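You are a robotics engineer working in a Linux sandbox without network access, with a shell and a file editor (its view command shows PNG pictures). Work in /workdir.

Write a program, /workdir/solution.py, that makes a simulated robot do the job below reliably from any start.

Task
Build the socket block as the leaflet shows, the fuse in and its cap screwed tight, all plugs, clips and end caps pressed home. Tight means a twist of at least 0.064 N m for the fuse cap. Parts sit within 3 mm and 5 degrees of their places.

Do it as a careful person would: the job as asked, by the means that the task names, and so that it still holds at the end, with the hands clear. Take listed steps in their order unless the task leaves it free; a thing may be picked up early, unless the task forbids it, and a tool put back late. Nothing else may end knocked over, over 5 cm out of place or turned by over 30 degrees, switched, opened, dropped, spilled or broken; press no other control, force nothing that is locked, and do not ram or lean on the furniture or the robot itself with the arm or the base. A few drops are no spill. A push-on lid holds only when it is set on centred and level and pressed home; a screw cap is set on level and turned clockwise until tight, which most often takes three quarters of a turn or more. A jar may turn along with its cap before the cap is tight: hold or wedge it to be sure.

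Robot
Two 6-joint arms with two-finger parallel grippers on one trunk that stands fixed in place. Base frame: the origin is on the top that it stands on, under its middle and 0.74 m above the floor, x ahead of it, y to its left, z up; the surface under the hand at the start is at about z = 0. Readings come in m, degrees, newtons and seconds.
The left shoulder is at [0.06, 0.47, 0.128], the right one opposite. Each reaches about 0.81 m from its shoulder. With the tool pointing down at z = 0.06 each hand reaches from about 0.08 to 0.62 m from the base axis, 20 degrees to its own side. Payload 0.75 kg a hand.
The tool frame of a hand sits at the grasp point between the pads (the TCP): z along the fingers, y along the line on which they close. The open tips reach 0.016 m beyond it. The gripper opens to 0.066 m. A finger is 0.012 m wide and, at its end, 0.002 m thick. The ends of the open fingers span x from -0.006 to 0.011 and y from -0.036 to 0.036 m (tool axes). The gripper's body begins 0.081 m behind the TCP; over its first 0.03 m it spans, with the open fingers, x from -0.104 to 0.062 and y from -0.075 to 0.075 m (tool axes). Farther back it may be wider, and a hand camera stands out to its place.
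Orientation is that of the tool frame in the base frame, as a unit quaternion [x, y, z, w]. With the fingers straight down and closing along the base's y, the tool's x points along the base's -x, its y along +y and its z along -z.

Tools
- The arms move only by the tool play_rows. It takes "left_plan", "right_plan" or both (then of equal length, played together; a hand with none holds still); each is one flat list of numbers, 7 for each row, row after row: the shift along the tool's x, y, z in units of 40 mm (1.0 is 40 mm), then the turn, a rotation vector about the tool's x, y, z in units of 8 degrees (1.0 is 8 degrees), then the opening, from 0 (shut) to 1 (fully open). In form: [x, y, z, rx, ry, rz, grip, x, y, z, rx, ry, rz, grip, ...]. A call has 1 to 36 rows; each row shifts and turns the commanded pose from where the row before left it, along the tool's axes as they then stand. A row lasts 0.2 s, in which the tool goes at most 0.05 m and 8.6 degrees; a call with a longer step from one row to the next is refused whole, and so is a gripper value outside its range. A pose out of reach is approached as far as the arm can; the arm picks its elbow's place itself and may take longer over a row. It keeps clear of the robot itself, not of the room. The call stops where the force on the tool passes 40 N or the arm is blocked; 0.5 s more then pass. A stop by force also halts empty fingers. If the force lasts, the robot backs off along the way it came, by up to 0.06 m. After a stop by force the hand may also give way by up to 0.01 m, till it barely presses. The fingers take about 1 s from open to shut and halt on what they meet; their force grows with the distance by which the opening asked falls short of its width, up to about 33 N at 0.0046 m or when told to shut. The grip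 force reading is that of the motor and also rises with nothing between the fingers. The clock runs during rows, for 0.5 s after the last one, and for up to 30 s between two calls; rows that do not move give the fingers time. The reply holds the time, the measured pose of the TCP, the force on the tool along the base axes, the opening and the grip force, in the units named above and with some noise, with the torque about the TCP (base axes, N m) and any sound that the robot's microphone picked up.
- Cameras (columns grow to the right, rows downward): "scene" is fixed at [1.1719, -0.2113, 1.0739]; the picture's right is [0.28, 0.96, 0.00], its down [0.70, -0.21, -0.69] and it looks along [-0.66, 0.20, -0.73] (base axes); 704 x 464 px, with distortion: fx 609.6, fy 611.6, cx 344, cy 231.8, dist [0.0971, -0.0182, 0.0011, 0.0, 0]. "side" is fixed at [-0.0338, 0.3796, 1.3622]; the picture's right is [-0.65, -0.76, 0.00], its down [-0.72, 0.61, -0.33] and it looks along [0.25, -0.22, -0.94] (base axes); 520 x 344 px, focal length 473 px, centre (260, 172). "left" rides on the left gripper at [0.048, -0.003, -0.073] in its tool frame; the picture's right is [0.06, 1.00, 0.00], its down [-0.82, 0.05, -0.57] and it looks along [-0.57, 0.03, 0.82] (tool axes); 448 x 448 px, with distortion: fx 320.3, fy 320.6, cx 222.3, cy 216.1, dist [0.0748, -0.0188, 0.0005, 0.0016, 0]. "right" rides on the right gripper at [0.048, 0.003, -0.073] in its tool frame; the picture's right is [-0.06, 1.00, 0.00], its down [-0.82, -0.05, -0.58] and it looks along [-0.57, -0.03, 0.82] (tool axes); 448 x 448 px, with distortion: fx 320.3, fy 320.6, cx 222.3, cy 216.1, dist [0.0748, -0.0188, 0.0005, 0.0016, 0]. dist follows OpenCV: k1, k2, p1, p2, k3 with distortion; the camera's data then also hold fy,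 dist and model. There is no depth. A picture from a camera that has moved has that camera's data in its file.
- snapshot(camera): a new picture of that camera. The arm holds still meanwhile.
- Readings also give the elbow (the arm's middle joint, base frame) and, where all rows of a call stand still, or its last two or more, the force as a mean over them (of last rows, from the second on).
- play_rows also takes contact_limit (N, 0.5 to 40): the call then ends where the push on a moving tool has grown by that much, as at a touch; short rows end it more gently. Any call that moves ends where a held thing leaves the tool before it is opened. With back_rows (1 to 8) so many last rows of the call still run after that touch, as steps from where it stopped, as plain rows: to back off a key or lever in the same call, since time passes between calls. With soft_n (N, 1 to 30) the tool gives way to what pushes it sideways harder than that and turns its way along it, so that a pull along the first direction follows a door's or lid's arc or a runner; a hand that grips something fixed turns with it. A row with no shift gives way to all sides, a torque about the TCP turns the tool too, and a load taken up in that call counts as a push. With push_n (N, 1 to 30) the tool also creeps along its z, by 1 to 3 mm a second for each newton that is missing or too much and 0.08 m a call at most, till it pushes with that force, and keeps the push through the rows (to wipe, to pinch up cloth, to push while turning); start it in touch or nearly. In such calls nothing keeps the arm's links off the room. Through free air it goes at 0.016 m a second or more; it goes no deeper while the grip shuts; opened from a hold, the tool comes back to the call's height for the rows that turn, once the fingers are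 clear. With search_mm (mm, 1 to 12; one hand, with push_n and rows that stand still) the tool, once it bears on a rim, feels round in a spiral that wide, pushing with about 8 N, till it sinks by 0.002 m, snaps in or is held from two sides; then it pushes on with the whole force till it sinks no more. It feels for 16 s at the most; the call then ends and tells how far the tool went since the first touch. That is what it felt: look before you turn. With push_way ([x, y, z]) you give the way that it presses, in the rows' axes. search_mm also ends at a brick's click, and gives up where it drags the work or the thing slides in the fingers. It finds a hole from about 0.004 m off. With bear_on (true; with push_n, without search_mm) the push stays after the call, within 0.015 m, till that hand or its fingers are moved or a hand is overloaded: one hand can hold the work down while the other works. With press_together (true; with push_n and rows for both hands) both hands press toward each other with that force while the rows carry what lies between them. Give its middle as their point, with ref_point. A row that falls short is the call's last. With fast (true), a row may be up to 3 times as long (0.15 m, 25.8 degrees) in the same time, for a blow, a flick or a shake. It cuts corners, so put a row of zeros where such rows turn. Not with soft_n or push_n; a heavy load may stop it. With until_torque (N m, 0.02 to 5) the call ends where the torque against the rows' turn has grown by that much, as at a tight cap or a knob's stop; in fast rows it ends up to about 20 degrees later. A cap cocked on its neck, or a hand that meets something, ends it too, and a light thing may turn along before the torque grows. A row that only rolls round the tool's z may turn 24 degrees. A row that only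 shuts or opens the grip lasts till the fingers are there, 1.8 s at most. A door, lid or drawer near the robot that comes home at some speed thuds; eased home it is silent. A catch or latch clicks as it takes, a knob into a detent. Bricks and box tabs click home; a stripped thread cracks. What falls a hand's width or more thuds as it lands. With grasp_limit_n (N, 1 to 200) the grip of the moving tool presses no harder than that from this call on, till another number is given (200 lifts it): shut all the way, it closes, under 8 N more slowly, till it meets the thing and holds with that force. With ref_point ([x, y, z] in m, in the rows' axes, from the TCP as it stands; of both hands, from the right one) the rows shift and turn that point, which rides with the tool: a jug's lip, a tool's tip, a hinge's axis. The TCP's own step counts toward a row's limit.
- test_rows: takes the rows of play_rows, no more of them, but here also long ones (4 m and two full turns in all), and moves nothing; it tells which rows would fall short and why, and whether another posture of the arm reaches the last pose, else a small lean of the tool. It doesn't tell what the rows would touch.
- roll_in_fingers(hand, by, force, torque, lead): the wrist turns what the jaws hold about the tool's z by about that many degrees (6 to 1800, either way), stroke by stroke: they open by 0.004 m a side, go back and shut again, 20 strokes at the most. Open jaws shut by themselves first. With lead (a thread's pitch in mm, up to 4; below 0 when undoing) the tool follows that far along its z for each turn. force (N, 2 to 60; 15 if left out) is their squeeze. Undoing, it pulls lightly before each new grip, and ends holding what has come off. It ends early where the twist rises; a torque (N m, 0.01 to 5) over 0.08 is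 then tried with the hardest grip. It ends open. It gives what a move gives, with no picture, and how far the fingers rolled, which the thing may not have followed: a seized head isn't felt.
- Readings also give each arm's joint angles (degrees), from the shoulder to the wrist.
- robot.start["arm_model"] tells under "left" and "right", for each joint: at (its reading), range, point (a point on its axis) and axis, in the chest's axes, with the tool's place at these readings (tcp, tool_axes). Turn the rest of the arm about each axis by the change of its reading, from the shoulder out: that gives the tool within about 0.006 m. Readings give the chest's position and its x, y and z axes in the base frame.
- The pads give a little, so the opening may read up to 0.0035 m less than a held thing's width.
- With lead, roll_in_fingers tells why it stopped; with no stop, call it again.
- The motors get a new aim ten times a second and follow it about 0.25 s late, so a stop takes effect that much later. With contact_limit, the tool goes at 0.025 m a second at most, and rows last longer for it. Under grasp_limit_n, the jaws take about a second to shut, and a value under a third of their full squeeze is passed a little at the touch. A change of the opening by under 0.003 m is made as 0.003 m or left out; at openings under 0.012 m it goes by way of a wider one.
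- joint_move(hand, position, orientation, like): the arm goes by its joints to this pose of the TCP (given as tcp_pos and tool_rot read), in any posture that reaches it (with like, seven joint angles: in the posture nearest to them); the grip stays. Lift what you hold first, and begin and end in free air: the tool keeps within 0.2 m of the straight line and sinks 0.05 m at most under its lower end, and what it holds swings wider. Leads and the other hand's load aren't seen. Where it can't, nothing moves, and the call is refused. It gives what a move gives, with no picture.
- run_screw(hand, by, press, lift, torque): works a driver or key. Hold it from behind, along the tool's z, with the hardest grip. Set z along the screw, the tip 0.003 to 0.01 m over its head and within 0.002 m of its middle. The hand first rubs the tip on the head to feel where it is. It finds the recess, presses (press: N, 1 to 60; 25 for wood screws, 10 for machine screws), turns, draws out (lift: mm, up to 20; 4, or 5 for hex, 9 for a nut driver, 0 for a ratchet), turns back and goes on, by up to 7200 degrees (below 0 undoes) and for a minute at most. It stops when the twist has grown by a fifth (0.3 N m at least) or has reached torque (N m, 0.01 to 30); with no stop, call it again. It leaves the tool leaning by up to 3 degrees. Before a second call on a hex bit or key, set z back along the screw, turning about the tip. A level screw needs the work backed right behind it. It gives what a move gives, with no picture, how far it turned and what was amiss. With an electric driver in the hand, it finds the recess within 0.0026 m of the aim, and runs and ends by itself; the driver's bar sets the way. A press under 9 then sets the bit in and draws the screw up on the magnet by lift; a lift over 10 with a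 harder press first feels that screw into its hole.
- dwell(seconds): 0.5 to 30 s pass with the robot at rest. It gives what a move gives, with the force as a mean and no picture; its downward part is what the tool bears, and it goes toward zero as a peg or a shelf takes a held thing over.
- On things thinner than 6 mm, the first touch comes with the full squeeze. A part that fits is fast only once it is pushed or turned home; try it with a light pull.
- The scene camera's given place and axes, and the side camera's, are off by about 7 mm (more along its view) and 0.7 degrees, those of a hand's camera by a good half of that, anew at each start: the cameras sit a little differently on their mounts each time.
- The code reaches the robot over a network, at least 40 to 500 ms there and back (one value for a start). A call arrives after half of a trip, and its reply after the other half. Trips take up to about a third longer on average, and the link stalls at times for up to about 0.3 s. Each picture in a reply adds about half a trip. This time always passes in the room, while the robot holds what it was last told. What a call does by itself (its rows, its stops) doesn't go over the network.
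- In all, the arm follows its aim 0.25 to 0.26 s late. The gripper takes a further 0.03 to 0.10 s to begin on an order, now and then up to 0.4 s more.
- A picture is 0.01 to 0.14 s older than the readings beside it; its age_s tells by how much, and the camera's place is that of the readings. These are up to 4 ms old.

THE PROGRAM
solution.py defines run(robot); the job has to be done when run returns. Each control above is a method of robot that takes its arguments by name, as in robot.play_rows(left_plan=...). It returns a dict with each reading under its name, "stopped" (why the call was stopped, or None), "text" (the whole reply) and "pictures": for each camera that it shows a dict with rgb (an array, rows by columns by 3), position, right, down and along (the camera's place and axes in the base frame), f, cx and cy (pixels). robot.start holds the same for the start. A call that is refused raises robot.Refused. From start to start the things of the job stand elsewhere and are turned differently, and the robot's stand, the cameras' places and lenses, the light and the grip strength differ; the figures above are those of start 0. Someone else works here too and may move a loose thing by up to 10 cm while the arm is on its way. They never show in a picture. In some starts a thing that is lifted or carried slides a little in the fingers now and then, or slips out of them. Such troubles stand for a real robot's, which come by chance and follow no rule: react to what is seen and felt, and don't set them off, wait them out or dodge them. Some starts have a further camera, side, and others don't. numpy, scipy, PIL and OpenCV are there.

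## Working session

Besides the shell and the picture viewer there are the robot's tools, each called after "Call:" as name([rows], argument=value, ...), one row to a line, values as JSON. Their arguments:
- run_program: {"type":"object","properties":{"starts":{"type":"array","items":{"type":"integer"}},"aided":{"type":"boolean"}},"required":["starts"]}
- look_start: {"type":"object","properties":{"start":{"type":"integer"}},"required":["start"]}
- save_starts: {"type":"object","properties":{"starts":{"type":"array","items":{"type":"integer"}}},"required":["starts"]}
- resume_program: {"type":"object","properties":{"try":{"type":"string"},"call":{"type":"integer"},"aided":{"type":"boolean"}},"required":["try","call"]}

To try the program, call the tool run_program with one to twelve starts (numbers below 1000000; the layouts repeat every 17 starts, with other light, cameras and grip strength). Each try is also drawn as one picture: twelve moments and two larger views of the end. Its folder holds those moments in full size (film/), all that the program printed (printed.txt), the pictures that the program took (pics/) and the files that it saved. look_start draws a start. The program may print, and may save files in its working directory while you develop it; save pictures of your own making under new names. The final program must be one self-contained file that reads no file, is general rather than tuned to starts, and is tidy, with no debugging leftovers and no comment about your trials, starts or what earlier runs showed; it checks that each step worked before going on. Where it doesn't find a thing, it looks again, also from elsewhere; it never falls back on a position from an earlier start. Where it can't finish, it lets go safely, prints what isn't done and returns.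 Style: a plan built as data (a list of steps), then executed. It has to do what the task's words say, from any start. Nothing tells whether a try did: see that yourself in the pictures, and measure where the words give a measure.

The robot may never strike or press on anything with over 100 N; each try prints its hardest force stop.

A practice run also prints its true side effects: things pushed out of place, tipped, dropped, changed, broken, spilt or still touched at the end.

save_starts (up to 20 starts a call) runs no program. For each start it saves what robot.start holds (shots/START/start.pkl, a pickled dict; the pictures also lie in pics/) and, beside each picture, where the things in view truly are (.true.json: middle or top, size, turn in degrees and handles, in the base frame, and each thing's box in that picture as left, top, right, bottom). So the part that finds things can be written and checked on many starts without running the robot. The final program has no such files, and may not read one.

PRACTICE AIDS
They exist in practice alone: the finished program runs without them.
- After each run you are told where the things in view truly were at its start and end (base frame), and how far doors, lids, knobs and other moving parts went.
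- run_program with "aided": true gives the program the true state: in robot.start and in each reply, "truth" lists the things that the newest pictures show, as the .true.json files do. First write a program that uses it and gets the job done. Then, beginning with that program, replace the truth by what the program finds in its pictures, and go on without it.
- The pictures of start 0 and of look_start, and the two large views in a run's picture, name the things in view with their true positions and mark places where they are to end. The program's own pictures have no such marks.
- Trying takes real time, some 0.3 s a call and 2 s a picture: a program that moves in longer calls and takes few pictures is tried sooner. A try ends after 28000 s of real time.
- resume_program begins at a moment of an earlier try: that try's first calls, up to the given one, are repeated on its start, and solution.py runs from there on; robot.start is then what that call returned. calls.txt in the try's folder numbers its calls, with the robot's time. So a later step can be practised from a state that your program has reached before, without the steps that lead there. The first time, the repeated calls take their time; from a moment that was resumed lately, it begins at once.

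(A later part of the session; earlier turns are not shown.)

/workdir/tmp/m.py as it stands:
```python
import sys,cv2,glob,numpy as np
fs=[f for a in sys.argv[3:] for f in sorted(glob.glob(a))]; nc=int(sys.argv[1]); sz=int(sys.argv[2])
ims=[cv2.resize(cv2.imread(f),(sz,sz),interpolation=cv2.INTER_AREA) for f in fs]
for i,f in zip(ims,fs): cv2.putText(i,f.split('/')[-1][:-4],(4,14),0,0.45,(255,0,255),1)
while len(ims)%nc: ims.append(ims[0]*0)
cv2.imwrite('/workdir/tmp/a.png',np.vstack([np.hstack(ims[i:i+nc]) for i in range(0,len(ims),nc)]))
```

Call:
run_program(starts=[10,7], aided=true)

```text
start 10: the program ran to its end; ended at 701 s after 386 calls; force stops 0; side effects: none; picture: runs/023_start10/film.png
truly, at the start (base frame, m): switch module middle [0.45, -0.018, 0.033], turned 139.0 degrees; white outlet module middle [0.395, 0.466, 0.028], turned 45.0 degrees; grey outlet module middle [0.488, -0.095, 0.03], turned 172.0 degrees; red outlet module middle [0.47, 0.075, 0.03], turned -90.0 degrees; charger module middle [0.464, -0.225, 0.03], turned 157.0 degrees; data module middle [0.47, 0.155, 0.03], turned -90.0 degrees; fuse middle [0.375, -0.34, 0.028], turned -90.0 degrees; end cap middle [0.26, 0.3, 0.033], turned -90.0 degrees; end cap middle [0.352, 0.258, 0.019], turned 72.0 degrees; fuse cap middle [0.446, -0.295, 0.02], turned 92.0 degrees; cord clip middle [0.174, -0.285, 0.009], turned -113.0 degrees; cord clip middle [0.321, -0.374, 0.019], turned -75.0 degrees; outlet tester middle [0.173, 0.308, 0.016], turned 93.0 degrees; plug timer middle [0.434, 0.28, 0.03], turned 75.0 degrees; phone charger middle [0.325, 0.484, 0.015], turned -75.0 degrees; memory stick middle [0.24, -0.265, 0.042], turned 0.0 degrees
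truly, at the end (base frame, m): switch module middle [0.315, 0.161, 0.041], turned -91.0 degrees; white outlet module middle [0.395, 0.466, 0.028], turned 45.0 degrees; grey outlet module middle [0.488, -0.095, 0.03], turned 172.0 degrees; red outlet module middle [0.47, 0.075, 0.03], turned -90.0 degrees; charger module middle [0.465, -0.227, 0.03], turned 157.0 degrees; data module middle [0.47, 0.155, 0.03], turned -90.0 degrees; end cap middle [0.314, 0.196, 0.031], turned -90.0 degrees; end cap middle [0.352, 0.258, 0.019], turned 75.0 degrees; fuse cap middle [0.315, 0.151, 0.068], turned 107.0 degrees; cord clip middle [0.174, -0.285, 0.009], turned -113.0 degrees; cord clip middle [0.321, -0.374, 0.019], turned -78.0 degrees; outlet tester middle [0.173, 0.308, 0.016], turned 93.0 degrees; plug timer middle [0.434, 0.28, 0.03], turned 75.0 degrees; phone charger middle [0.325, 0.484, 0.015], turned -75.0 degrees; memory stick middle [0.24, -0.265, 0.042], turned 0.0 degrees; card reader middle [0.295, -0.265, 0.039], turned 0.0 degrees

start 7: the program crashed; ended at 543 s after 276 calls; force stops 0; side effects: block fuse cap is still touched; picture: runs/023_start7/film.png
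truly, at the start (base frame, m): switch module middle [0.449, -0.059, 0.033], turned -33.0 degrees; white outlet module middle [0.47, 0.185, 0.03], turned -90.0 degrees; grey outlet module middle [0.438, -0.17, 0.03], turned 39.0 degrees; red outlet module middle [0.492, 0.021, 0.03], turned -7.0 degrees; charger module middle [0.371, -0.259, 0.03], turned -21.0 degrees; data module middle [0.489, 0.105, 0.03], turned 54.0 degrees; fuse middle [0.375, -0.39, 0.028], turned -90.0 degrees; end cap middle [0.259, 0.25, 0.033], turned -90.0 degrees; end cap middle [0.307, 0.228, 0.019], turned 176.0 degrees; fuse cap middle [0.549, -0.374, 0.01], turned 87.0 degrees; cord clip middle [0.23, -0.355, 0.019], turned 101.0 degrees; cord clip middle [0.364, -0.428, 0.019], turned -76.0 degrees; outlet tester middle [0.148, 0.266, 0.016], turned -20.0 degrees; plug timer middle [0.475, 0.262, 0.03], turned 57.0 degrees; phone charger middle [0.441, 0.418, 0.019], turned 174.0 degrees; memory stick middle [0.24, -0.315, 0.042], turned 0.0 degrees
truly, at the end (base frame, m): switch module middle [0.314, 0.11, 0.041], turned -90.0 degrees; white outlet module middle [0.47, 0.185, 0.03], turned -90.0 degrees; grey outlet module middle [0.44, -0.172, 0.03], turned 38.0 degrees; red outlet module middle [0.492, 0.021, 0.03], turned -7.0 degrees; charger module middle [0.371, -0.259, 0.03], turned -21.0 degrees; data module middle [0.489, 0.105, 0.03], turned 54.0 degrees; fuse middle [0.314, 0.099, 0.058], turned -55.0 degrees; end cap middle [0.314, 0.146, 0.031], turned -90.0 degrees; end cap middle [0.307, 0.228, 0.019], turned 177.0 degrees; fuse cap middle [0.312, 0.098, 0.09], turned 164.0 degrees; cord clip middle [0.23, -0.355, 0.019], turned 103.0 degrees; cord clip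 middle [0.364, -0.428, 0.019], turned -77.0 degrees; outlet tester middle [0.148, 0.266, 0.016], turned -20.0 degrees; plug timer middle [0.475, 0.262, 0.03], turned 57.0 degrees; phone charger middle [0.441, 0.418, 0.019], turned 174.0 degrees; memory stick middle [0.24, -0.315, 0.042], turned 0.0 degrees
Traceback (most recent call last):
  File "solution.py", line 2591, in run
    try: f(Spy(robot))
         ~^^^^^^^^^^^^
  File "solution.py", line 2637, in run
    arm,goal=job.aim(step); T=goal@part.grasp; log('grasp',gap(inv(part.grasp),np.eye(4)),'roll',arm.q[5])
             ~~~~~~~^^^^^^
  File "solution.py", line 2285, in aim
    arm, goal = self.fetch(part, alike(part.kind, self.home(step)), NEEDS[step.action])
                ~~~~~~~~~~^^^^^^^^^^^^^^^^^^^^^^^^^^^^^^^^^^^^^^^^^^^^^^^^^^^^^^^^^^^^^
  File "solution.py", line 2134, in fetch
    raise Trouble(f"no way to take the {part.name} to its place")
<run_path>.Trouble: no way to take the fuse cap to its place
```

```bash
cd /workdir; cut -c1-230 runs/023_start10/log.txt | sed -n '20,400p' | grep -v "TRUTH" | head -230
```

```text
[47] found fuse [  60. -375.   28.]
[47] saved s_
[47] === step 0 end cap t 80.8 20:13:45
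[51] confirm end cap [-0.09  0.2  -0.52 -0.06 -0.46  0.14] <fill 0.59 edges 0.97/91 q 2.53 lead 16>
[51] plan end cap 0.0 [('pick', 'left', 0), ('fit', 'left', 0)]
[53] before grasp end cap [-0.04 -0.01 -0.37  0.02  0.19 -0.03] <fill 0.72 edges 0.90/78 q 2.52 lead 0> <cam 0.92/267 ok 1.1>
[57] at grasp end cap [-0.97 -0.22 -0.13  0.2   0.04  0.02] sweep 7.0 width 32.0
[58] closed 16.8 of 18.0 [-0.69 -0.51 -0.45  0.21  0.16 -0.1 ]
[60] inspect 1 end cap [-0.11  0.06 -0.33 -0.08 -1.08 -0.06] share 0.84 of 64 [0, -16, -2, -3, -9, -22, -3, -5, -16, -4] width 16.8 <cam 0.90/159 ok 0.8>
[60] plan end cap 0.2 [('fit', 'left', 0)]
[64] inspect 2 end cap [-0.35 -0.06 -0.34 -0.11  0.34  0.22] share 0.84 of 146 [-1, -43, 0, -6, -43, -6, -40, -6, -9, -8] width 16.8 <cam 0.78/191 ok 0.5> <cam 0.84/316 ok 1.5>
[69]   hover [0. 0.] [-0.37 -0.2   1.86 -0.01 -0.01 -0.12]
[70]   feel 0 [-0.3  -0.41 -1.05  0.09  0.12 -0.03] [1.4, -2.6, 6.2]
[71]   feel 2 [-0.55 -0.57 -3.12 -0.04 -0.1  -0.06] [3.8, -4.7, 3.5]
[72]   push 13.0 [-0.51  1.03  2.57 -0.04  0.02 -0.07] [ 2.25 -5.28  5.4 ] [0. 0.] bend 99
[73]   push 16.3 [-0.89  1.03  1.77  0.18  0.13 -0.07] [ 2.43 -3.38  9.  ] [0. 0.] bend 99
[74] HEARD snap
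[74]   push 19.6 [-0.53  0.4   0.48  0.07  0.03 -0.31] [ 2.45 -5.28 15.9 ] [0. 0.] bend 99
[75] pressed end cap True [-1.08 -0.14  0.58  0.07  0.03 -0.31]
[82] measure end cap [-0.17  0.48  0.26  0.06  0.08  0.29] edges 0.93/106 at [ -0.26 159.99  34.75] 89.9 rail [-0.    0.74 -0.01]
[82] RESULT end cap True [-0.26 -0.31  0.85  0.13  0.11 -0.13]
[82] saved s0
[82] === step 1 switch module t 170.8 20:14:23
[87] confirm switch module [ 0.16  0.63  1.63  1.34  0.07 -0.03] <fill 0.43 edges 0.88/305 q 2.19 lead 121>
[87] plan switch module 5.1 [('pick', 'right', 16), ('put', 'right', 15), ('pick', 'right', 0), ('fit', 'right', 0)]
[89] before grasp switch module [ 0.37  0.05 -0.92 -0.79 -0.01  0.31] <fill 0.65 edges 0.54/253 q 1.74 lead 0> <cam 0.97/51 ok 0.9>
[92] at grasp switch module [ 0.95  0.09  0.21  0.08 -0.03 -0.12] sweep 7.0 width 66.0
[93] closed 49.2 of 49.4 [ 0.82 -0.38 -0.27  0.18 -0.23 -0.11]
[95] inspect 1 switch module [ 1.39 -0.12  0.79  0.12  0.84  0.08] share 0.81 of 311 [-14, 0, -114, -15, -135, -115, -1, -114, -127, -149] width 49.2 <cam 0.98/16 UNTRUSTED 0.0>
[95] plan switch module 4.5 [('put', 'right', 15), ('pick', 'right', 0), ('fit', 'right', 0)]
[97] inspect 1 switch module [ 1.46 -0.15  0.53 -0.09  1.12 -0.08] share 0.75 of 311 [-21, 0, -91, -4, -117, -102, -6, -123, -112, -138] width 49.2 <cam 0.74/368 ok 0.4>
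[101] lowered switch module [ 0.24  0.77  0.78  0.37  0.07 -0.29]
[108] confirm switch module [ 0.41 -0.05 -0.02 -0.03 -0.01 -0.28] <fill 0.48 edges 0.78/389 q 2.05 lead 158>
[108] plan switch module 1.2 [('pick', 'right', 0), ('fit', 'right', 0)]
[111] before grasp switch module [-0.23  0.1  -0.14 -0.4   0.82 -0.08] <fill 0.60 edges 0.75/266 q 2.10 lead 0> <cam 0.72/334 ok 1.0>
[117] at grasp switch module [ 1.03 -0.06  1.51  0.16 -0.41  0.18] sweep 7.0 width 55.4
[118] closed 41.3 of 41.6 [ 1.12  0.14  2.6   0.27 -0.41  0.06]
[120] inspect 1 switch module [ 0.2   0.06 -0.09 -0.28  0.1   0.13] share 0.66 of 316 [0, -83, -84, -4, -87, -67, -78, -55, -106, -69] width 41.3 <cam 0.97/108 ok 0.6>
[120] plan switch module 1.3 [('fit', 'right', 0)]
[122] inspect 1 switch module [ 0.22  0.03 -0.19 -0.42  0.09 -0.11] share 0.70 of 316 [0, -84, -63, -3, -124, -107, -79, -111, -103, -72] width 41.3 <cam 0.79/222 ok 1.2>
[124] lowered switch module [0.26 0.28 0.44 0.03 0.04 0.11]
[128] regrasp <fill 0.49 edges 0.55/326 q 1.60 lead 0> [-0.11 -0.    0.65 -0.    0.25 -0.  ] width 41.3 rail [-1.24  0.6  -0.04] bend 89
[134]   on pad 0.0 [ 0.58 -2.22 -0.01  0.34 -0.17 -0.03]
[135]   slide to -169.1 0.0 0.5 [ 0.28 -0.14 -0.06  0.12 -0.14  0.1 ] [-7.0, -9.8, 0.3]
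[136]   slide to -164.1 0.0 1 [-0.18  0.01 -0.01  0.3  -0.15 -0.16] [-5.6, -12.2, -0.3]
[137]   slide to -139.0 0 1.0 [-0.12  0.33  0.07  0.43 -0.   -0.2 ] [-4.5, -11.5, -0.4]
[138]   slide to -113.5 0 1.0 [-0.03  0.51 -0.1   0.24 -0.02  0.07] [-6.5, -14.3, 0.1]
[139]   slide to -88.0 0 1.0 [-0.17 -0.24  0.04  0.14 -0.12 -0.  ] [-6.9, -13.7, 0.7]
[140]   slide to -63.2 0 1.0 [ 0.24 -0.54  0.16  0.36 -0.2  -0.25] [-6.4, -15.4, 0.0]
[141]   slide to -38.6 0 1.0 [-0.04 -0.33  0.15  0.4  -0.11 -0.05] [-6.8, -16.6, -0.1]
[142]   slide to -13.8 0 1.0 [ 0.05 -0.52 -0.    0.37 -0.27  0.01] [-9.2, -19.9, 0.0]
[143]   slide to -11.6 0 1.0 [ 0.02 -0.17  0.58  0.38 -0.27 -0.11] [-9.0, -19.7, 0.4]
[151] measure switch module [-0.12  0.82 -0.43 -0.58  0.21 -0.26] edges 0.81/313 at [ -0.46 -10.46  37.74] -90.4 rail [-0.51  0.79 -0.01]
[151] RESULT switch module False [  -0.49 -136.46   -0.26   -0.2    -0.06   -0.4 ]
[151] direct 1.2083046 left
[153] before grasp switch module [ 0.58 -0.12 -0.4  -0.1  -0.08  0.07] <fill 0.54 edges 0.79/226 q 2.12 lead 0> <cam 0.84/582 ok 2.7>
[159] at grasp switch module [-0.09  0.14  0.58 -0.05  0.01 -0.18] sweep 7.0 width 55.8
[160] closed 41.3 of 41.6 [ 0.04  1.27 -0.12  0.28  0.16 -0.01]
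[161]   slide to 14.2 0 1.0 [ 0.89  1.46 -0.87  0.16 -0.16 -0.26] [6.8, -15.1, 0.7]
[162]   slide to 40.7 0 1.0 [ 0.86  2.66 -0.64  0.21 -0.4  -0.13] [6.2, -13.2, -0.7]
[163]   slide to 68.5 0 1.0 [ 0.91  2.92 -0.79  0.28 -0.31 -0.28] [6.8, -12.3, 0.0]
[164]   slide to 96.5 0 1.0 [ 0.68  3.21 -0.52  0.52 -0.22 -0.08] [7.0, -10.2, -0.2]
[165]   slide to 124.9 0 1.0 [ 0.71  1.95 -0.38  0.53 -0.2  -0.36] [8.0, -11.4, 0.4]
[172] measure switch module [ 0.78 -1.31  0.27 -0.54  0.13  0.46] edges 0.78/309 at [  0.15 125.84  37.93] -90.0 rail [-0.13  0.83 -0.22]
[172] RESULT switch module False [ 0.15 -0.16 -0.07 -0.01 -0.08  0.24]
[172] saved s1
[172] === step 8 fuse t 324.2 20:15:51
[176] measure switch module [ 0.1  -0.05  0.06  0.04  0.    0.04] edges 0.80/311 at [  0.24 125.8   37.99] -89.9 rail [-0.04  0.81 -0.19]
[181] confirm fuse [ 0.03 -0.03 -1.55  0.77 -2.75 -0.08] <fill 0.40 edges 0.80/24 q 2.00 lead 100>
[181] plan fuse 8.5 [('pick', 'right', 3), ('pass', 'right', 53), ('fit', 'left', 0)]
[183] before grasp fuse [-0.36  0.11 -0.04  0.04 -0.1   0.01] <fill 0.40 edges 0.66/15 q 1.72 lead 0> <cam 0.96/191 ok 1.0>
[188] at grasp fuse [-0.86 -1.32 -0.68 -0.24  0.38  0.09] sweep 7.0 width 20.5
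[189] closed 5.3 of 6.0 [-1.13 -1.11 -0.37 -0.34  0.37 -0.14]
[191] inspect 1 fuse [-1.05 -0.29 -0.81  0.04  0.94 -0.  ] share 0.82 of 13 [-1, -5, 0, -2, -6, -3, -6, -2, -4, -6] width 5.3 <cam 0.96/176 ok 0.6>
[191] plan fuse 7.1 [('pass', 'right', 49), ('fit', 'left', 0)]
[193] inspect 1 fuse [-0.37 -0.19 -0.11  0.03 -0.27 -0.  ] share 0.69 of 13 [0, -2, 0, -2, -3, -5, -3, -4, -4, -6] width 5.3 <cam 0.00/0 UNTRUSTED 0.0>
[195] hand over fuse [ 0.82  0.07  0.64 -0.36 -0.3   0.12] share 0.86 of 18 <cam 0.86/191 ok 0.7> [0.86, 0.45, 0.86, 0.86, 0.61]
[197] at grasp fuse [-0.09  0.12  0.59 -0.33  0.46  0.19] sweep 4.5 width 15.2
[198] closed 5.3 of 6.0 [-0.13  1.13 -0.15  0.08  0.4   0.25]
[202] inspect 1 fuse [-0.54 -0.14 -0.03  0.07 -0.5   0.  ] share 0.90 of 13 [0, 0, -2, -4, -8, -7, -7, -5, -7, -8] width 5.3 <cam 0.91/176 ok 0.7>
[202] plan fuse 1.2 [('fit', 'left', 0)]
[206] inspect 2 fuse [-0.47 -0.05 -0.05  0.02 -0.31  0.  ] share 0.86 of 27 [0, -6, -6, -4, -5, -7, -5, -9, -4, -7] width 5.3 <cam 0.85/200 ok 1.5> <cam 0.86/331 ok 1.1>
[206] measure switch module [-0.32  0.53 -0.02  0.36  0.14  0.26] edges 0.82/304 at [  0.47 126.53  37.97] -89.7 rail [-0.19  0.6  -0.01]
[212]   hover [0. 0.] [-0.34 -0.34  1.64 -0.12 -0.04 -0.06]
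[213]   feel 0 [-0.17  0.08 -0.07 -0.22  0.02 -0.08] [1.5, -2.7, 4.2]
[214]   feel 1 [-0.38  0.4  -3.08 -0.01  0.17 -0.1 ] [-3.2, 3.6, 1.6]
[215]   feel 2 [-0.28  0.68 -5.23  0.18  0.07 -0.27] [1.8, -2.9, 5.3]
[216]   feel 3 [-0.52  0.4  -8.56  0.28  0.26  0.22] [2.5, -2.6, 5.0]
[217]   sink 1 [-0.55  0.57  0.88  0.14  0.1  -0.  ]
[217]   sink 2 [-0.55  0.57  0.88  0.14  0.1  -0.  ]
[217]   sink 3 [-0.55  0.57  0.88  0.14  0.1  -0.  ]
[217]   sink 4 [-0.55  0.57  0.88  0.14  0.1  -0.  ]
[224] measure fuse [ 0.63  0.48  1.22 -0.19  0.16 -0.  ] edges 0.91/20 at [  0.65 116.46  57.61] 30.4 rail [ 0.18  0.81 -0.09]
[224] RESULT fuse False [ 0.63  0.48 -1.78 -0.19  0.16  0.  ]
[224] saved s8
[224] [{'name': 'switch module', 'centre': [0.315, 0.162, 0.041], 'size': [0.05, 0.05, 0.045], 'yaw': -90.0, 'tilt': 0, 'foot_top_z': [0.018, 0.063]}, {'name': 'white outlet module', 'centre': [0.395, 0.466, 0.028], 'size': [0.05,
[228] measure switch module [ 0.22 -0.31 -0.04 -0.41 -0.15 -0.43] edges 0.79/304 at [  0.05 126.05  37.93] -90.1 rail [ 0.22  0.78 -0.12]
[233] confirm fuse cap [ -0.05  -0.09  -0.58 -74.95 -66.49  69.07] <fill 0.43 edges 0.90/76 q 2.24 lead 11>
[233] plan fuse cap 3.9 [('pick', 'right', 2), ('put', 'right', 0), ('pick', 'left', 0), ('fit', 'left', 0)]
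[235] before grasp fuse cap [-0.12  0.26  0.13 -0.31  0.23 -0.03] <fill 0.35 edges 0.90/53 q 2.15 lead 0> <cam 0.93/40 ok 0.7>
[238] at grasp fuse cap [ 0.34 -0.15  0.54  0.   -0.16 -0.25] sweep 7.0 width 36.0
[239] closed 19.8 of 20.9 [ 0.85 -0.03  1.55  0.   -0.27 -0.25]
[241] inspect 1 fuse cap [ 0.32  0.    0.31  0.14  0.23 -0.  ] share 0.96 of 47 [-3, 0, -26, -4, -17, -29, -4, -16, -3, -4] width 19.8 <cam 0.90/37 ok 0.7>
[241] plan fuse cap 4.4 [('put', 'right', 0), ('pick', 'left', 0), ('fit', 'left', 0)]
[243] inspect 1 fuse cap [ 0.07 -0.1   0.59 -0.02  1.05  0.  ] share 0.91 of 46 [-1, 0, -23, -2, -6, -24, -2, -15, -1, -2] width 19.8 <cam 0.69/284 ok 1.0>
[248] lowered fuse cap [-0.37  0.95  0.78  0.29 -0.16  0.11]
[255] confirm fuse cap [ -0.64  -1.04   0.01   0.    -0.   -12.82] <fill 0.26 edges 0.87/74 q 1.99 lead 13>
[255] plan fuse cap 0.4 [('pick', 'left', 0), ('fit', 'left', 0)]
[257] before grasp fuse cap [ 0.31 -0.03  0.08 -0.15 -0.18 -0.01] <fill 0.35 edges 0.80/52 q 1.96 lead 0> <cam 0.71/467 ok 0.8>
[260] at grasp fuse cap [-0.36 -0.08  0.01 -0.32 -0.01 -0.14] sweep 7.0 width 34.7
[261] closed 19.5 of 20.9 [ 0.78  1.27  0.1  -0.13 -0.38 -0.15]
[263] inspect 1 fuse cap [ 0.51  0.01  0.53 -0.   -0.89  0.  ] share 0.96 of 45 [-2, 0, -24, -3, -17, -29, -3, -19, -3, -3] width 19.5 <cam 0.66/390 ok 0.6>
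[263] plan fuse cap 0.3 [('fit', 'left', 0)]
[267] inspect 2 fuse cap [ 0.45  0.15  0.63  0.06  2.12 -0.  ] share 0.88 of 64 [0, 0, -21, -3, -39, -38, -3, -14, -11, -3] width 19.5 <cam 0.68/307 ok 0.9> <cam 0.85/277 ok 1.0>
[267] measure switch module [0.41 0.08 0.19 0.04 0.29 0.27] edges 0.70/240 at [  0.24 126.08  38.12] -89.8 rail [ 0.51  0.83 -0.09]
[267] grasp [   4.2     0.22   10.7  -126.34 -126.33    1.96] roll -50.62194764332564
[272] hover [ 0.03  0.14  6.71  0.08 -0.13  0.06]
[273] set on 0 [-0.06 -1.27  2.1  -0.29 -0.23  0.11] [1.4, -0.4, 11.3] [0.26, 0.32, -0.04]
[274] set on 2 [ 0.03 -1.26  2.1  -0.28 -0.23 -0.  ] [-1.2, -0.3, 10.2] [-0.2, -0.07, 0.01]
[275] set on 4 [ 0.03 -1.26  2.   -0.28 -0.23 -0.  ] [4.5, -5.8, 17.4] [0.25, 0.25, -0.02]
[276] saved set
[278] twist 20 roll -32 [-0.12 -1.21  2.06] F [5.2, -6.2, 10.4] M [0.37, 0.1, -0.04] g 11.6 19.8
[279] twist 40 roll -11 [-0.35 -1.04  1.92] F [-4.6, 2.6, 4.7] M [0.07, -0.13, -0.01] g 11.9 19.8
[280] twist 60 roll 9 [-0.31 -1.44  1.95] F [-8.4, 9.2, 1.4] M [-0.09, -0.26, 0.03] g 11.1 19.8
[281] twist 80 roll 29 [-0.66 -2.01  1.89] F [-9.8, 9.8, 4.7] M [-0.05, -0.31, 0.02] g 11.1 19.8
[282] twist 100 roll 50 [-0.83 -1.93  1.8 ] F [-8.1, 9.4, 2.2] M [-0.1, -0.3, 0.06] g 11.2 19.8
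[283] twist 120 roll 70 [-0.88 -2.19  1.82] F [-8.1, 9.2, 1.9] M [0.03, -0.18, 0.05] g 11.5 19.8
[284] twist 140 roll 90 [-0.74 -2.37  1.93] F [-7.7, 7.4, 3.4] M [-0.08, -0.03, 0.11] g 11.9 19.8
[285] twist 160 roll 109 [-0.78 -2.91  1.54] F [-3.7, 4.8, 3.2] M [-0.28, -0.12, 0.07] g 11.7 19.8
[286] twist 180 roll 129 [-0.35 -2.91  1.38] F [2.2, -1.1, 6.8] M [-0.17, -0.08, 0.05] g 11.6 19.8
[287] twist 200 roll 148 [-0.03 -2.83  1.34] F [5.5, -6.1, 5.6] M [0.18, 0.28, 0.05] g 11.6 19.8
[295] regrip -151.7992986347887 20.1
[296] twist 220 roll -132 [ 0.02 -3.42  1.26] F [-1.8, 4.1, 5.2] M [0.01, 0.04, 0.05] g 10.1 20.1
[297] twist 240 roll -112 [ 0.23 -3.79  1.17] F [-6.9, 6.7, 6.1] M [-0.14, -0.15, -0.04] g 9.1 20.1
[298] twist 260 roll -91 [ 0.22 -4.12  1.07] F [-7.1, 7.9, 6.4] M [-0.08, -0.1, 0.0] g 8.9 19.8
[299] twist 280 roll -71 [ 0.23 -4.82  0.99] F [-9.6, 9.3, 5.1] M [-0.07, -0.23, 0.02] g 8.7 20.1
[300] twist 300 roll -51 [ 0.   -5.08  0.85] F [-6.7, 7.8, 2.7] M [-0.05, -0.22, 0.01] g 8.7 20.1
[301] twist 320 roll -31 [-0.51 -5.49  0.8 ] F [-3.8, 4.0, 4.9] M [0.19, 0.02, -0.03] g 9.0 20.1
[302] twist 340 roll -12 [-0.55 -5.79  0.48] F [-6.7, 9.3, 4.0] M [-0.22, -0.11, 0.02] g 9.5 20.1
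[303] twist 360 roll 8 [-0.91 -5.77  0.4 ] F [-3.5, 4.6, 6.9] M [0.12, 0.17, 0.06] g 9.2 20.1
[304] twist 380 roll 27 [-1.17 -5.62  0.52] F [0.6, 1.1, 9.2] M [0.24, 0.14, 0.0] g 8.9 20.1
[305] twist 400 roll 47 [-1.25 -5.87  0.5 ] F [2.3, -3.7, 1.4] M [0.08, 0.0, 0.01] g 8.4 20.1
[306] twist 420 roll 67 [-1.34 -5.71  0.42] F [7.8, -7.6, 4.4] M [0.23, 0.33, 0.01] g 9.1 20.1
[307] twist 440 roll 87 [-1.61 -6.13  0.24] F [5.2, -6.8, 0.2] M [0.13, 0.04, -0.07] g 8.9 20.1
[308] twist 460 roll 107 [-1.53 -6.4   0.16] F [7.9, -7.9, 1.5] M [0.22, 0.12, -0.01] g 9.5 20.1
[309] twist 480 roll 127 [-1.57 -6.51  0.16] F [5.8, -4.7, -0.3] M [-0.02, -0.11, 0.0] g 8.2 20.1
[310] twist 500 roll 147 [-1.22 -6.67  0.09] F [5.5, -7.3, 2.4] M [0.24, 0.16, -0.03] g 8.6 20.1
[319] regrip -152.2321577358746 20.1
[320] twist 520 roll -132 [-0.1  -6.68 -0.11] F [1.7, -1.6, 6.5] M [0.22, 0.11, -0.02] g 9.4 20.1
[321] twist 540 roll -112 [ 0.33 -6.82 -0.19] F [0.5, 0.4, 6.0] M [0.31, 0.15, -0.06] g 9.6 20.1
[322] twist 560 roll -91 [ 0.33 -7.24 -0.26] F [-3.7, 4.4, 2.9] M [0.03, -0.12, 0.0] g 9.4 20.1
[323] twist 580 roll -71 [ 0.04 -7.41 -0.52] F [-6.6, 7.2, 0.5] M [-0.11, -0.2, 0.0] g 9.9 20.1
[324] twist 600 roll -52 [-0.11 -7.5  -0.62] F [-7.1, 8.4, 2.5] M [-0.13, -0.04, 0.1] g 9.4 20.1
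[325] twist 620 roll -32 [-0.38 -7.39 -0.63] F [-5.1, 4.8, 2.9] M [-0.01, -0.01, 0.04] g 10.1 20.1
[326] twist 640 roll -12 [-0.83 -7.52 -0.72] F [-8.4, 8.0, 2.2] M [-0.24, -0.17, 0.11] g 9.3 20.1
[327] twist 660 roll 8 [-1.2  -7.49 -0.69] F [-7.2, 8.5, 1.4] M [-0.26, -0.1, 0.05] g 9.8 20.1
[328] twist 680 roll 28 [-1.41 -7.57 -0.75] F [-3.7, 6.1, 5.2] M [0.03, 0.14, 0.07] g 9.9 20.1
[329] twist 700 roll 47 [-1.41 -7.56 -0.75] F [-6.5, 6.3, 4.3] M [-0.2, -0.09, 0.07] g 10.4 20.1
[330] twist 720 roll 67 [-1.38 -6.94 -1.19] F [6.0, -7.1, 8.3] M [0.2, 0.2, 0.06] g 9.8 20.1
[331] twist 740 roll 87 [-1.54 -6.68 -0.99] F [7.9, -8.6, 5.7] M [0.26, 0.16, -0.02] g 9.6 20.1
[332] twist 760 roll 106 [-1.44 -6.27 -1.25] F [7.8, -9.4, 2.1] M [0.14, 0.26, 0.04] g 9.7 20.1
[333] twist 780 roll 126 [-1.26 -6.16 -1.13] F [4.1, -3.9, -0.3] M [-0.01, 0.03, 0.02] g 9.3 20.1
[334] twist 800 roll 147 [-1.2  -6.11 -1.03] F [5.1, -7.2, -0.4] M [0.1, -0.02, 0.01] g 9.5 20.1
[344] regrip -152.03123439071925 20.1
[345] twist 820 roll -132 [-0.13 -5.91 -1.44] F [-2.9, 1.3, 5.8] M [-0.02, -0.04, -0.04] g 8.4 20.1
[346] twist 840 roll -113 [ 0.07 -6.07 -1.48] F [3.9, -5.8, 10.0] M [0.13, 0.23, 0.02] g 7.8 20.1
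[347] twist 860 roll -92 [ 0.24 -6.63 -1.8 ] F [3.0, -4.2, 10.3] M [0.27, 0.13, -0.03] g 7.7 20.1
[348] twist 880 roll -72 [ 0.17 -6.44 -1.95] F [-6.9, 7.5, 4.7] M [-0.11, -0.25, 0.03] g 7.8 20.1
[349] twist 900 roll -52 [-0.18 -6.52 -1.99] F [-8.3, 8.8, 4.2] M [-0.13, -0.23, 0.01] g 8.8 20.1
[350] twist 920 roll -32 [-0.59 -6.18 -1.95] F [-8.2, 8.7, 3.6] M [-0.12, -0.22, 0.0] g 7.9 20.1
[351] twist 940 roll -12 [-0.84 -6.23 -2.12] F [-6.5, 6.7, 3.0] M [-0.17, -0.29, 0.08] g 7.9 20.1
[353] limit 16
[354] twist 960 roll 8 [-1.21 -5.85 -2.17] F [-7.0, 8.3, 3.9] M [-0.2, -0.24, 0.06] g 15.7 19.8
[355] twist 980 roll 28 [-1.67 -5.68 -2.28] F [-5.0, 5.0, 3.5] M [-0.11, -0.22, 0.06] g 15.7 19.8
[356] twist 1000 roll 48 [-1.62 -5.5  -2.27] F [-2.3, 1.9, 5.9] M [-0.15, -0.14, 0.04] g 15.6 19.8
[357] twist 1020 roll 68 [-1.95 -5.2  -2.6 ] F [5.0, -6.5, 11.5] M [0.2, 0.04, -0.01] g 15.9 19.8
[358] twist 1040 roll 87 [-1.72 -4.66 -2.48] F [7.2, -7.8, 6.5] M [0.08, 0.15, 0.05] g 15.8 19.8
[359] twist 1060 roll 107 [-2.03 -3.95 -2.39] F [6.7, -8.5, 1.7] M [0.14, 0.06, 0.04] g 15.3 19.8
[360] twist 1080 roll 126 [-1.63 -3.46 -2.55] F [5.3, -6.7, -0.6] M [0.0, -0.09, 0.11] g 15.8 19.8
[361] twist 1100 roll 146 [-1.72 -3.15 -3.44] F [4.2, -7.4, -0.3] M [-0.01, -0.15, 0.1] g 16.4 20.1
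[369] regrip -152.23116098955165 20.1
[370] twist 1120 roll -133 [-1.23 -2.6  -4.38] F [0.8, -1.5, 7.1] M [-0.03, 0.08, 0.12] g 14.7 20.1
[372] limit 24
[373] twist 1140 roll -113 [-2.   -2.81 -4.72] F [-2.3, -0.2, 7.3] M [0.11, -0.06, 0.11] g 18.2 19.8
[374] twist 1160 roll -94 [-2.57 -2.61 -5.02] F [-4.9, 6.1, 3.8] M [-0.11, -0.16, 0.1] g 19.7 20.1
[375] twist 1180 roll -75 [-2.81 -2.1  -5.49] F [-3.7, 4.7, 6.0] M [0.11, 0.15, 0.23] g 19.3 19.8
[377] limit 200
[378] twist 1200 roll -55 [-2.81 -1.87 -5.79] F [-7.8, 8.7, 3.2] M [-0.26, -0.14, 0.22] g 32.1 19.5
[379] twist 1220 roll -36 [-2.55 -1.55 -6.11] F [-2.8, 3.8, 5.4] M [0.01, -0.13, 0.17] g 33.1 19.8
[380] twist 1240 roll -18 [-2.23 -1.62 -6.44] F [-4.5, 5.4, 5.0] M [-0.08, -0.18, 0.32] g 31.9 19.5
[386] end; robot time 700.7 cpu 60
```

```bash
cd /workdir; grep -E "TRUTH|twist|set on|regrip|limit|HEARD" runs/023_start10/log.txt | sed -E "s/.*TRUTH \{'name': '([a-z ]*)', 'centre': (\[[^]]*\]), 'yaw': ([-0-9.]*), 'tilt': ([0-9]*).*/      \1 \2 \3 \4/" | cut -c1-120 | awk '/twist/{printf "\n%s %s M=%s ",$2,$3,$(NF-3); next} {printf " | %s",$0}' | sed 's/fuse cap//; s/  */ /g' | cut -c1-200; echo; sed -n '/step 8/,$p' runs/023_start7/log.txt | cut -c1-200 | grep -v "^  "
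```

```text
 | [74] HEARD snap | switch module [0.315, 0.162, 0.041] -90.0 0 | fuse [0.316, 0.152, 0.058] -61.0 180 | switch module [0.315, 0.162, 0.041] -90.0 0 | fuse [0.316, 0.152, 0.058] -61.0 180 | [0.316, 0
twist 20 M=-0.04] | [0.316, 0.15, 0.071] 87.0 0
twist 40 M=-0.01] | [0.316, 0.15, 0.071] 67.0 0
twist 60 M=0.03] | [0.316, 0.15, 0.071] 47.0 0
twist 80 M=0.02] | [0.316, 0.149, 0.071] 27.0 0
twist 100 M=0.06] | [0.316, 0.149, 0.07] 7.0 0
twist 120 M=0.05] | [0.316, 0.149, 0.07] -13.0 0
twist 140 M=0.11] | [0.316, 0.148, 0.07] -34.0 0
twist 160 M=0.07] | [0.316, 0.148, 0.07] -54.0 1
twist 180 M=0.05] | [0.316, 0.147, 0.07] -74.0 1
twist 200 M=0.05] | [0.316, 0.147, 0.07] -94.0 0 | [295] regrip -151.7992986347887 20.1
twist 220 M=0.05] | [0.315, 0.147, 0.07] -114.0 0
twist 240 M=-0.04] | [0.315, 0.147, 0.07] -134.0 0
twist 260 M=0.0] | [0.315, 0.147, 0.07] -155.0 0
twist 280 M=0.02] | [0.316, 0.147, 0.07] -174.0 0
twist 300 M=0.01] | [0.316, 0.147, 0.07] 166.0 0
twist 320 M=-0.03] | [0.316, 0.147, 0.07] 146.0 0
twist 340 M=0.02] | [0.316, 0.146, 0.07] 126.0 0
twist 360 M=0.06] | [0.316, 0.146, 0.07] 106.0 0
twist 380 M=0.0] | [0.316, 0.146, 0.07] 86.0 0
twist 400 M=0.01] | [0.316, 0.146, 0.07] 65.0 1
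twist 420 M=0.01] | [0.316, 0.145, 0.07] 45.0 1
twist 440 M=-0.07] | [0.316, 0.145, 0.07] 25.0 1
twist 460 M=-0.01] | [0.315, 0.144, 0.069] 5.0 0
twist 480 M=0.0] | [0.315, 0.144, 0.069] -14.0 0
twist 500 M=-0.03] | [0.315, 0.143, 0.069] -34.0 0 | [319] regrip -152.2321577358746 20.1
twist 520 M=-0.02] | [0.315, 0.144, 0.069] -54.0 0
twist 540 M=-0.06] | [0.315, 0.144, 0.069] -74.0 0
twist 560 M=0.0] | [0.315, 0.144, 0.069] -94.0 0
twist 580 M=0.0] | [0.315, 0.144, 0.069] -114.0 0
twist 600 M=0.1] | [0.315, 0.144, 0.069] -134.0 0
twist 620 M=0.04] | [0.315, 0.145, 0.069] -154.0 0
twist 640 M=0.11] | [0.315, 0.145, 0.069] -174.0 0
twist 660 M=0.05] | [0.315, 0.145, 0.069] 166.0 0
twist 680 M=0.07] | [0.315, 0.144, 0.069] 146.0 0
twist 700 M=0.07] | [0.316, 0.144, 0.069] 126.0 0
twist 720 M=0.06] | [0.316, 0.144, 0.069] 106.0 0
twist 740 M=-0.02] | [0.316, 0.144, 0.069] 86.0 0
twist 760 M=0.04] | [0.316, 0.144, 0.069] 66.0 0
twist 780 M=0.02] | [0.315, 0.144, 0.069] 46.0 0
twist 800 M=0.01] | [0.315, 0.144, 0.068] 26.0 0 | [344] regrip -152.03123439071925 20.1
twist 820 M=-0.04] | [0.315, 0.145, 0.068] 7.0 0
twist 840 M=0.02] | [0.315, 0.145, 0.068] -13.0 0
twist 860 M=-0.03] | [0.315, 0.145, 0.068] -33.0 0
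twist 880 M=0.03] | [0.315, 0.145, 0.068] -53.0 0
twist 900 M=0.01] | [0.315, 0.145, 0.068] -73.0 0
twist 920 M=0.0] | [0.315, 0.146, 0.068] -93.0 0
twist 940 M=0.08] | [0.315, 0.146, 0.068] -113.0 0 | switch module [0.315, 0.156, 0.041] -91.0 0 | fuse cap [0.315, 0.146, 0.068] -113.0 0 | [353] limit 16
twist 960 M=0.06] | [0.315, 0.146, 0.068] -133.0 0
twist 980 M=0.06] | [0.315, 0.146, 0.068] -153.0 0
twist 1000 M=0.04] | [0.315, 0.146, 0.068] -173.0 0
twist 1020 M=-0.01] | [0.315, 0.146, 0.068] 167.0 0
twist 1040 M=0.05] | [0.315, 0.146, 0.068] 147.0 0
twist 1060 M=0.04] | [0.315, 0.146, 0.068] 127.0 0
twist 1080 M=0.11] | [0.315, 0.146, 0.068] 107.0 0
twist 1100 M=0.1] | [0.315, 0.146, 0.068] 106.0 0 | [369] regrip -152.23116098955165 20.1
twist 1120 M=0.12] | [0.314, 0.15, 0.068] 106.0 0 | switch module [0.314, 0.16, 0.041] -91.0 0 | fuse cap [0.314, 0.15, 0.068] 106.0 0 | [372] limit 24
twist 1140 M=0.11] | [0.314, 0.15, 0.068] 106.0 0
twist 1160 M=0.1] | [0.314, 0.15, 0.068] 106.0 0
twist 1180 M=0.23] | [0.314, 0.15, 0.068] 106.0 0 | switch module [0.314, 0.16, 0.041] -91.0 0 | fuse cap [0.314, 0.15, 0.068] 106.0 0 | [377] limit 200
twist 1200 M=0.22] | [0.314, 0.15, 0.068] 106.0 0
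twist 1220 M=0.17] | [0.314, 0.15, 0.068] 106.0 0
twist 1240 M=0.32] | [0.314, 0.15, 0.068] 106.0 0 | switch module [0.315, 0.16, 0.041] -91.0 0 | fuse cap [0.314, 0.15, 0.068] 106.0 0

[149] === step 8 fuse t 305.8 20:15:40
[153] measure switch module [ 0.04 -0.12  0.04 -0.02  0.06 -0.17] edges 0.74/324 at [ -0.2  126.07  37.99] -90.4 rail [-0.79  0.85 -0.14]
[158] confirm fuse [ 0.2   0.21 -1.74  2.09 -3.42 -0.14] <fill 0.40 edges 0.82/24 q 2.04 lead 100>
[158] plan fuse 8.6 [('pick', 'right', 4), ('pass', 'right', 68), ('fit', 'left', 0)]
[160] before grasp fuse [-0.3   0.06 -0.04 -0.04 -0.07 -0.02] <fill 0.40 edges 0.67/14 q 1.75 lead 0> <cam 0.94/137 ok 0.9>
[164] at grasp fuse [ 0.6  -0.42  0.73 -0.01 -0.15  0.04] sweep 7.0 width 19.8
[165] closed 5.4 of 6.0 [-0.91  0.02 -0.51 -0.01  0.3   0.39]
[167] inspect 1 fuse [ 1.   -0.25  0.28  0.04  0.08 -0.  ] share 0.68 of 13 [-1, 0, -2, -2, -6, -2, -6, -2, -5, -7] width 5.4 <cam 0.94/133 ok 0.6>
[167] plan fuse 7.1 [('pass', 'right', 61), ('fit', 'left', 0)]
[169] inspect 1 fuse [-2.38  0.08 -0.66 -0.02 -0.49  0.  ] share 0.74 of 9 [-1, -1, 0, -4, -7, 0, -3, -1, -1, -3] width 5.4 <cam 0.82/5 UNTRUSTED 0.9>
[171] hand over fuse [ 0.59  0.11  0.4   0.3   0.4  -0.2 ] share 0.75 of 16 <cam 0.91/154 ok 0.7> [0.75, 0.73, 0.74, 0.38, 0.64]
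[173] at grasp fuse [ 0.25 -0.01 -0.62  0.19  0.42  0.02] sweep 4.5 width 15.0
[174] closed 5.4 of 6.0 [-0.64  0.6  -0.41  0.19  0.42  0.03]
[178] inspect 1 fuse [ 0.22 -0.17  0.01  0.03  0.14 -0.  ] share 0.65 of 11 [0, 0, -3, -4, -2, -2, -2, -2, -3, -4] width 5.4 <cam 0.95/97 ok 0.7>
[178] plan fuse 0.9 [('fit', 'left', 0)]
[182] inspect 2 fuse [ 0.43 -0.15  0.52  0.    0.16 -0.  ] share 0.73 of 31 [0, 0, 0, -5, -4, -4, -3, -4, -4, -2] width 5.4 <cam 0.89/213 ok 1.4> <cam 0.85/303 ok 0.7>
[182] measure switch module [0.11 0.31 0.15 0.29 0.17 0.43] edges 0.81/299 at [  0.22 126.49  38.13] -89.9 rail [-0.9   0.75 -0.05]
[185]   hover [0. 0.] [ 0.34  0.02  1.58 -0.05  0.07 -0.12]
[186]   feel 0 [ 0.55 -0.27 -0.13 -0.05  0.07 -0.1 ] [1.8, -2.6, 4.8]
[187]   feel 1 [ 0.45 -0.14 -0.85  0.17 -0.05  0.  ] [5.0, -6.1, 3.3]
[188]   feel 2 [-0.24 -0.38 -1.8   0.02  0.16  0.01] [5.1, -7.8, 2.8]
[189]   feel 3 [-0.21  0.13 -5.03 -0.03  0.05  0.05] [6.0, -7.8, 3.2]
[194]   hover [ 0.4 -0.2] [0.02 0.03 1.49 0.12 0.12 0.14]
[195]   feel 0 [ 1.1  -1.23  0.68 -0.37 -0.28 -0.09] [3.9, -7.9, 10.9]
[196]   feel 1 [ 0.79 -1.06  0.52 -0.41 -0.12 -0.09] [1.3, -3.5, 6.8]
[197]   feel 2 [ 0.68 -0.65  0.31 -0.3  -0.18  0.32] [2.1, -3.5, 9.5]
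[198]   feel 3 [ 0.58 -0.43  0.1  -0.2  -0.24  0.01] [4.4, -6.8, 12.0]
[200]   hover [0.  0.6] [-0.15  0.35  2.72 -0.15 -0.13 -0.01]
[201]   feel 0 [ 0.78 -0.14 -0.11 -0.2  -0.24  0.17] [1.1, -3.1, 9.2]
[202]   feel 1 [ 0.68 -0.24 -0.21 -0.2  -0.24  0.17] [3.5, -5.3, 8.5]
[203]   feel 2 [ 0.58 -0.14 -0.31 -0.2  -0.24  0.18] [6.0, -6.5, 11.7]
[204]   feel 3 [ 0.28 -0.23 -0.3  -0.19 -0.24  0.18] [2.3, -3.6, 10.4]
[207]   hover [-0.2  0.8] [ 0.04  1.14  0.93  0.   -0.09 -0.1 ]
[208]   feel 0 [ 0.58  0.24 -0.29 -0.31 -0.18  0.02] [-1.6, 1.6, 3.7]
[209]   feel 1 [ 0.36  0.44 -0.48 -0.14 -0.14  0.17] [3.5, -3.4, 8.6]
[210]   feel 2 [ 0.27  0.55 -0.58 -0.15 -0.14 -0.08] [2.8, -5.7, 11.0]
[211]   feel 3 [ 0.07  0.45 -0.68 -0.15 -0.14  0.02] [1.4, -3.0, 11.2]
[214]   hover [-0.8 -0.4] [-1.14 -0.62  1.64  0.02 -0.09 -0.01]
[215]   feel 0 [-0.69 -0.99 -0.42 -0.25 -0.34 -0.07] [2.1, -3.0, 7.1]
[216]   feel 1 [-0.59 -0.99 -0.52 -0.25 -0.34 -0.07] [-1.9, 3.1, 4.8]
[217]   feel 2 [-0.85  0.25 -0.74  0.07  0.01  0.01] [-6.0, 8.7, 2.4]
[218]   feel 3 [-0.43 -0.68 -1.01 -0.13  0.12  0.16] [2.9, -4.2, 11.5]
[225]   hover [-1.   0.6] [ 0.15  0.26  1.74 -0.01 -0.09 -0.36]
[226]   feel 0 [-1.25  1.72 -2.13 -0.03  0.06  0.19] [4.9, -7.9, 1.5]
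[227]   feel 1 [-0.72  0.74 -3.16 -0.08 -0.04  0.2 ] [-2.4, 5.9, 1.2]
[228]   feel 2 [-1.9   0.76 -5.55 -0.07 -0.05 -0.03] [2.7, -2.4, 5.8]
[229]   feel 3 [-1.26 -0.55 -8.14 -0.17  0.   -0.01] [0.3, 0.1, 3.2]
[230]   sink 1 [-0.65 -1.1   1.19 -0.25 -0.23  0.03]
[230]   sink 2 [-0.65 -1.1   1.19 -0.25 -0.23  0.03]
[230]   sink 3 [-0.65 -1.1   1.19 -0.25 -0.23  0.03]
[230]   sink 4 [-0.65 -1.1   1.19 -0.25 -0.23  0.03]
[237] measure fuse [-0.09 -2.59  0.65 -0.3  -0.11  0.  ] edges 0.85/20 at [ -0.11 113.65  57.24] 29.2 rail [-0.63  0.71 -0.06]
[237] RESULT fuse False [-0.09 -2.59 -2.35 -0.3  -0.11  0.  ]
[237] saved s8
[237] [{'name': 'switch module', 'centre': [0.314, 0.11, 0.041], 'size': [0.05, 0.05, 0.045], 'yaw': -90.0, 'tilt': 0, 'foot_top_z': [0.018, 0.063]}, {'name': 'white outlet module', 'centre': [0.47, 0
[237]    TRUTH {'name': 'switch module', 'centre': [0.314, 0.11, 0.041], 'yaw': -90.0, 'tilt': 0, 'foot_top_z': [0.018, 0.063]}
[237]    TRUTH {'name': 'fuse', 'centre': [0.314, 0.099, 0.058], 'yaw': -55.0, 'tilt': 180, 'foot_top_z': [0.042, 0.074]}
[241] measure switch module [-0.57 -2.37 -0.1  -0.26 -0.18 -0.39] edges 0.79/313 at [ -0.75 124.04  38.04] -90.3 rail [-0.58  0.82 -0.09]
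[246] confirm fuse cap [ -0.1   -0.04   0.52   9.7  177.46  -0.24] <fill 0.54 edges 0.86/98 q 2.26 lead 5>
[248] confirm fuse cap [ -0.28  -0.11   0.03   9.49 179.74   0.  ] <fill 0.58 edges 0.84/135 q 2.26 lead 3>
[250] confirm fuse cap [-0.34 -0.04  0.04 -0.   -0.01 -0.16] <fill 0.57 edges 0.85/172 q 2.28 lead 2>
[250] plan fuse cap 8.5 [('pick', 'right', 0), ('pass', 'right', 40), ('fit', 'left', 0)]
[252] before grasp fuse cap [-0.05 -0.01  0.1  -0.04 -0.71  0.02] <fill 0.68 edges 0.91/51 q 2.50 lead 0> <cam 0.95/219 ok 0.7>
[256] at grasp fuse cap [ 0.05 -1.09  0.63 -0.23 -0.09 -0.49] sweep 7.0 width 36.2
[257] closed 19.5 of 20.9 [-0.06 -0.78 -0.98 -0.23  0.03 -0.49]
[259] inspect 1 fuse cap [-0.55  0.03  0.05  0.    1.87  0.1 ] share 0.90 of 56 [-4, -15, 0, -6, -40, -32, -6, -1, -1, -6] width 19.5 <cam 0.96/210 ok 1.1>
[259] plan fuse cap 7.6 [('pass', 'right', 40), ('fit', 'left', 0)]
[261] inspect 1 fuse cap [-0.01 -0.03 -0.98 -0.   -0.42  0.03] share 0.86 of 56 [0, -35, -1, -5, -31, -29, -5, -3, -3, -4] width 19.5 <cam 0.86/427 ok 1.5>
[263] hand over fuse cap [ 0.37  0.84 -0.73 -0.01  0.44 -0.37] share 0.84 of 39 <cam 0.88/143 ok 0.5> [0.84, 0.84, 0.84, 0.63, 0.66]
[267] at grasp fuse cap [ 0.09  0.15  0.84 -0.09 -0.03 -0.14] sweep 4.5 width 29.1
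[268] closed 19.5 of 20.9 [ 0.96  0.84 -0.87  0.27  0.06 -0.02]
[272] inspect 1 fuse cap [-0.41 -0.02  0.61 -0.09  1.02  0.  ] share 0.96 of 41 [0, -3, -1, -3, -21, -24, -4, -5, -5, -4] width 19.5 <cam 0.87/149 ok 1.0>
[272] plan fuse cap 0.1 [('fit', 'left', 0)]
[276] inspect 2 fuse cap [ 0.38 -0.1  -0.52  0.01 90.88 -0.01] share 0.57 of 93 [-11, -24, -12, -15, -31, -32, -27, -16, -15, -15, -28, -37, -38, -32, -44, -33, -32, -41, -41, -21, 0, -5, -10, 0, -25,
[276] measure switch module [ 0.18  0.12 -0.28  0.03  0.19  0.38] edges 0.72/298 at [  0.35 124.22  37.76] -90.0 rail [-1.39  0.76 -0.04]
[276] plan fuse cap inf []
[276] Traceback (most recent call last):
<run_path>.Trouble: no way to take the fuse cap to its place

[276] end; robot time 541.8 cpu 61
```

```bash
cd /workdir; grep "^\[276\] inspect" runs/023_start7/log.txt; ls runs/023_start7/v02[4-7]*; python3 tmp/m.py 4 420 runs/023_start7/v0250* runs/023_start7/v0259* runs/023_start7/v0272* runs/023_start7/v0276_*inspect*
```

```text
[276] inspect 2 fuse cap [ 0.38 -0.1  -0.52  0.01 90.88 -0.01] share 0.57 of 93 [-11, -24, -12, -15, -31, -32, -27, -16, -15, -15, -28, -37, -38, -32, -44, -33, -32, -41, -41, -21, 0, -5, -10, 0, -25, -35, -12, -1, -1, -2, -10, -17, -5, -19, -34, -25, -13, -18, -13, -22] width 19.5 <cam 0.79/395 ok 1.4> <cam 0.88/222 ok 0.4>
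runs/023_start7/v0241_4_measure.jpg
runs/023_start7/v0241_5_measure.jpg
runs/023_start7/v0250_6_confirm.jpg
runs/023_start7/v0250_7_confirm.jpg
runs/023_start7/v0250_8_confirm.jpg
runs/023_start7/v0250_9_confirm.jpg
runs/023_start7/v0252_0_before.jpg
runs/023_start7/v0259_1_inspect.jpg
runs/023_start7/v0261_2_inspect.jpg
runs/023_start7/v0263_3_pass.jpg
runs/023_start7/v0272_4_inspect.jpg
runs/023_start7/v0276_5_inspect.jpg
runs/023_start7/v0276_6_inspect.jpg
runs/023_start7/v0276_7_measure.jpg
runs/023_start7/v0276_8_measure.jpg
```

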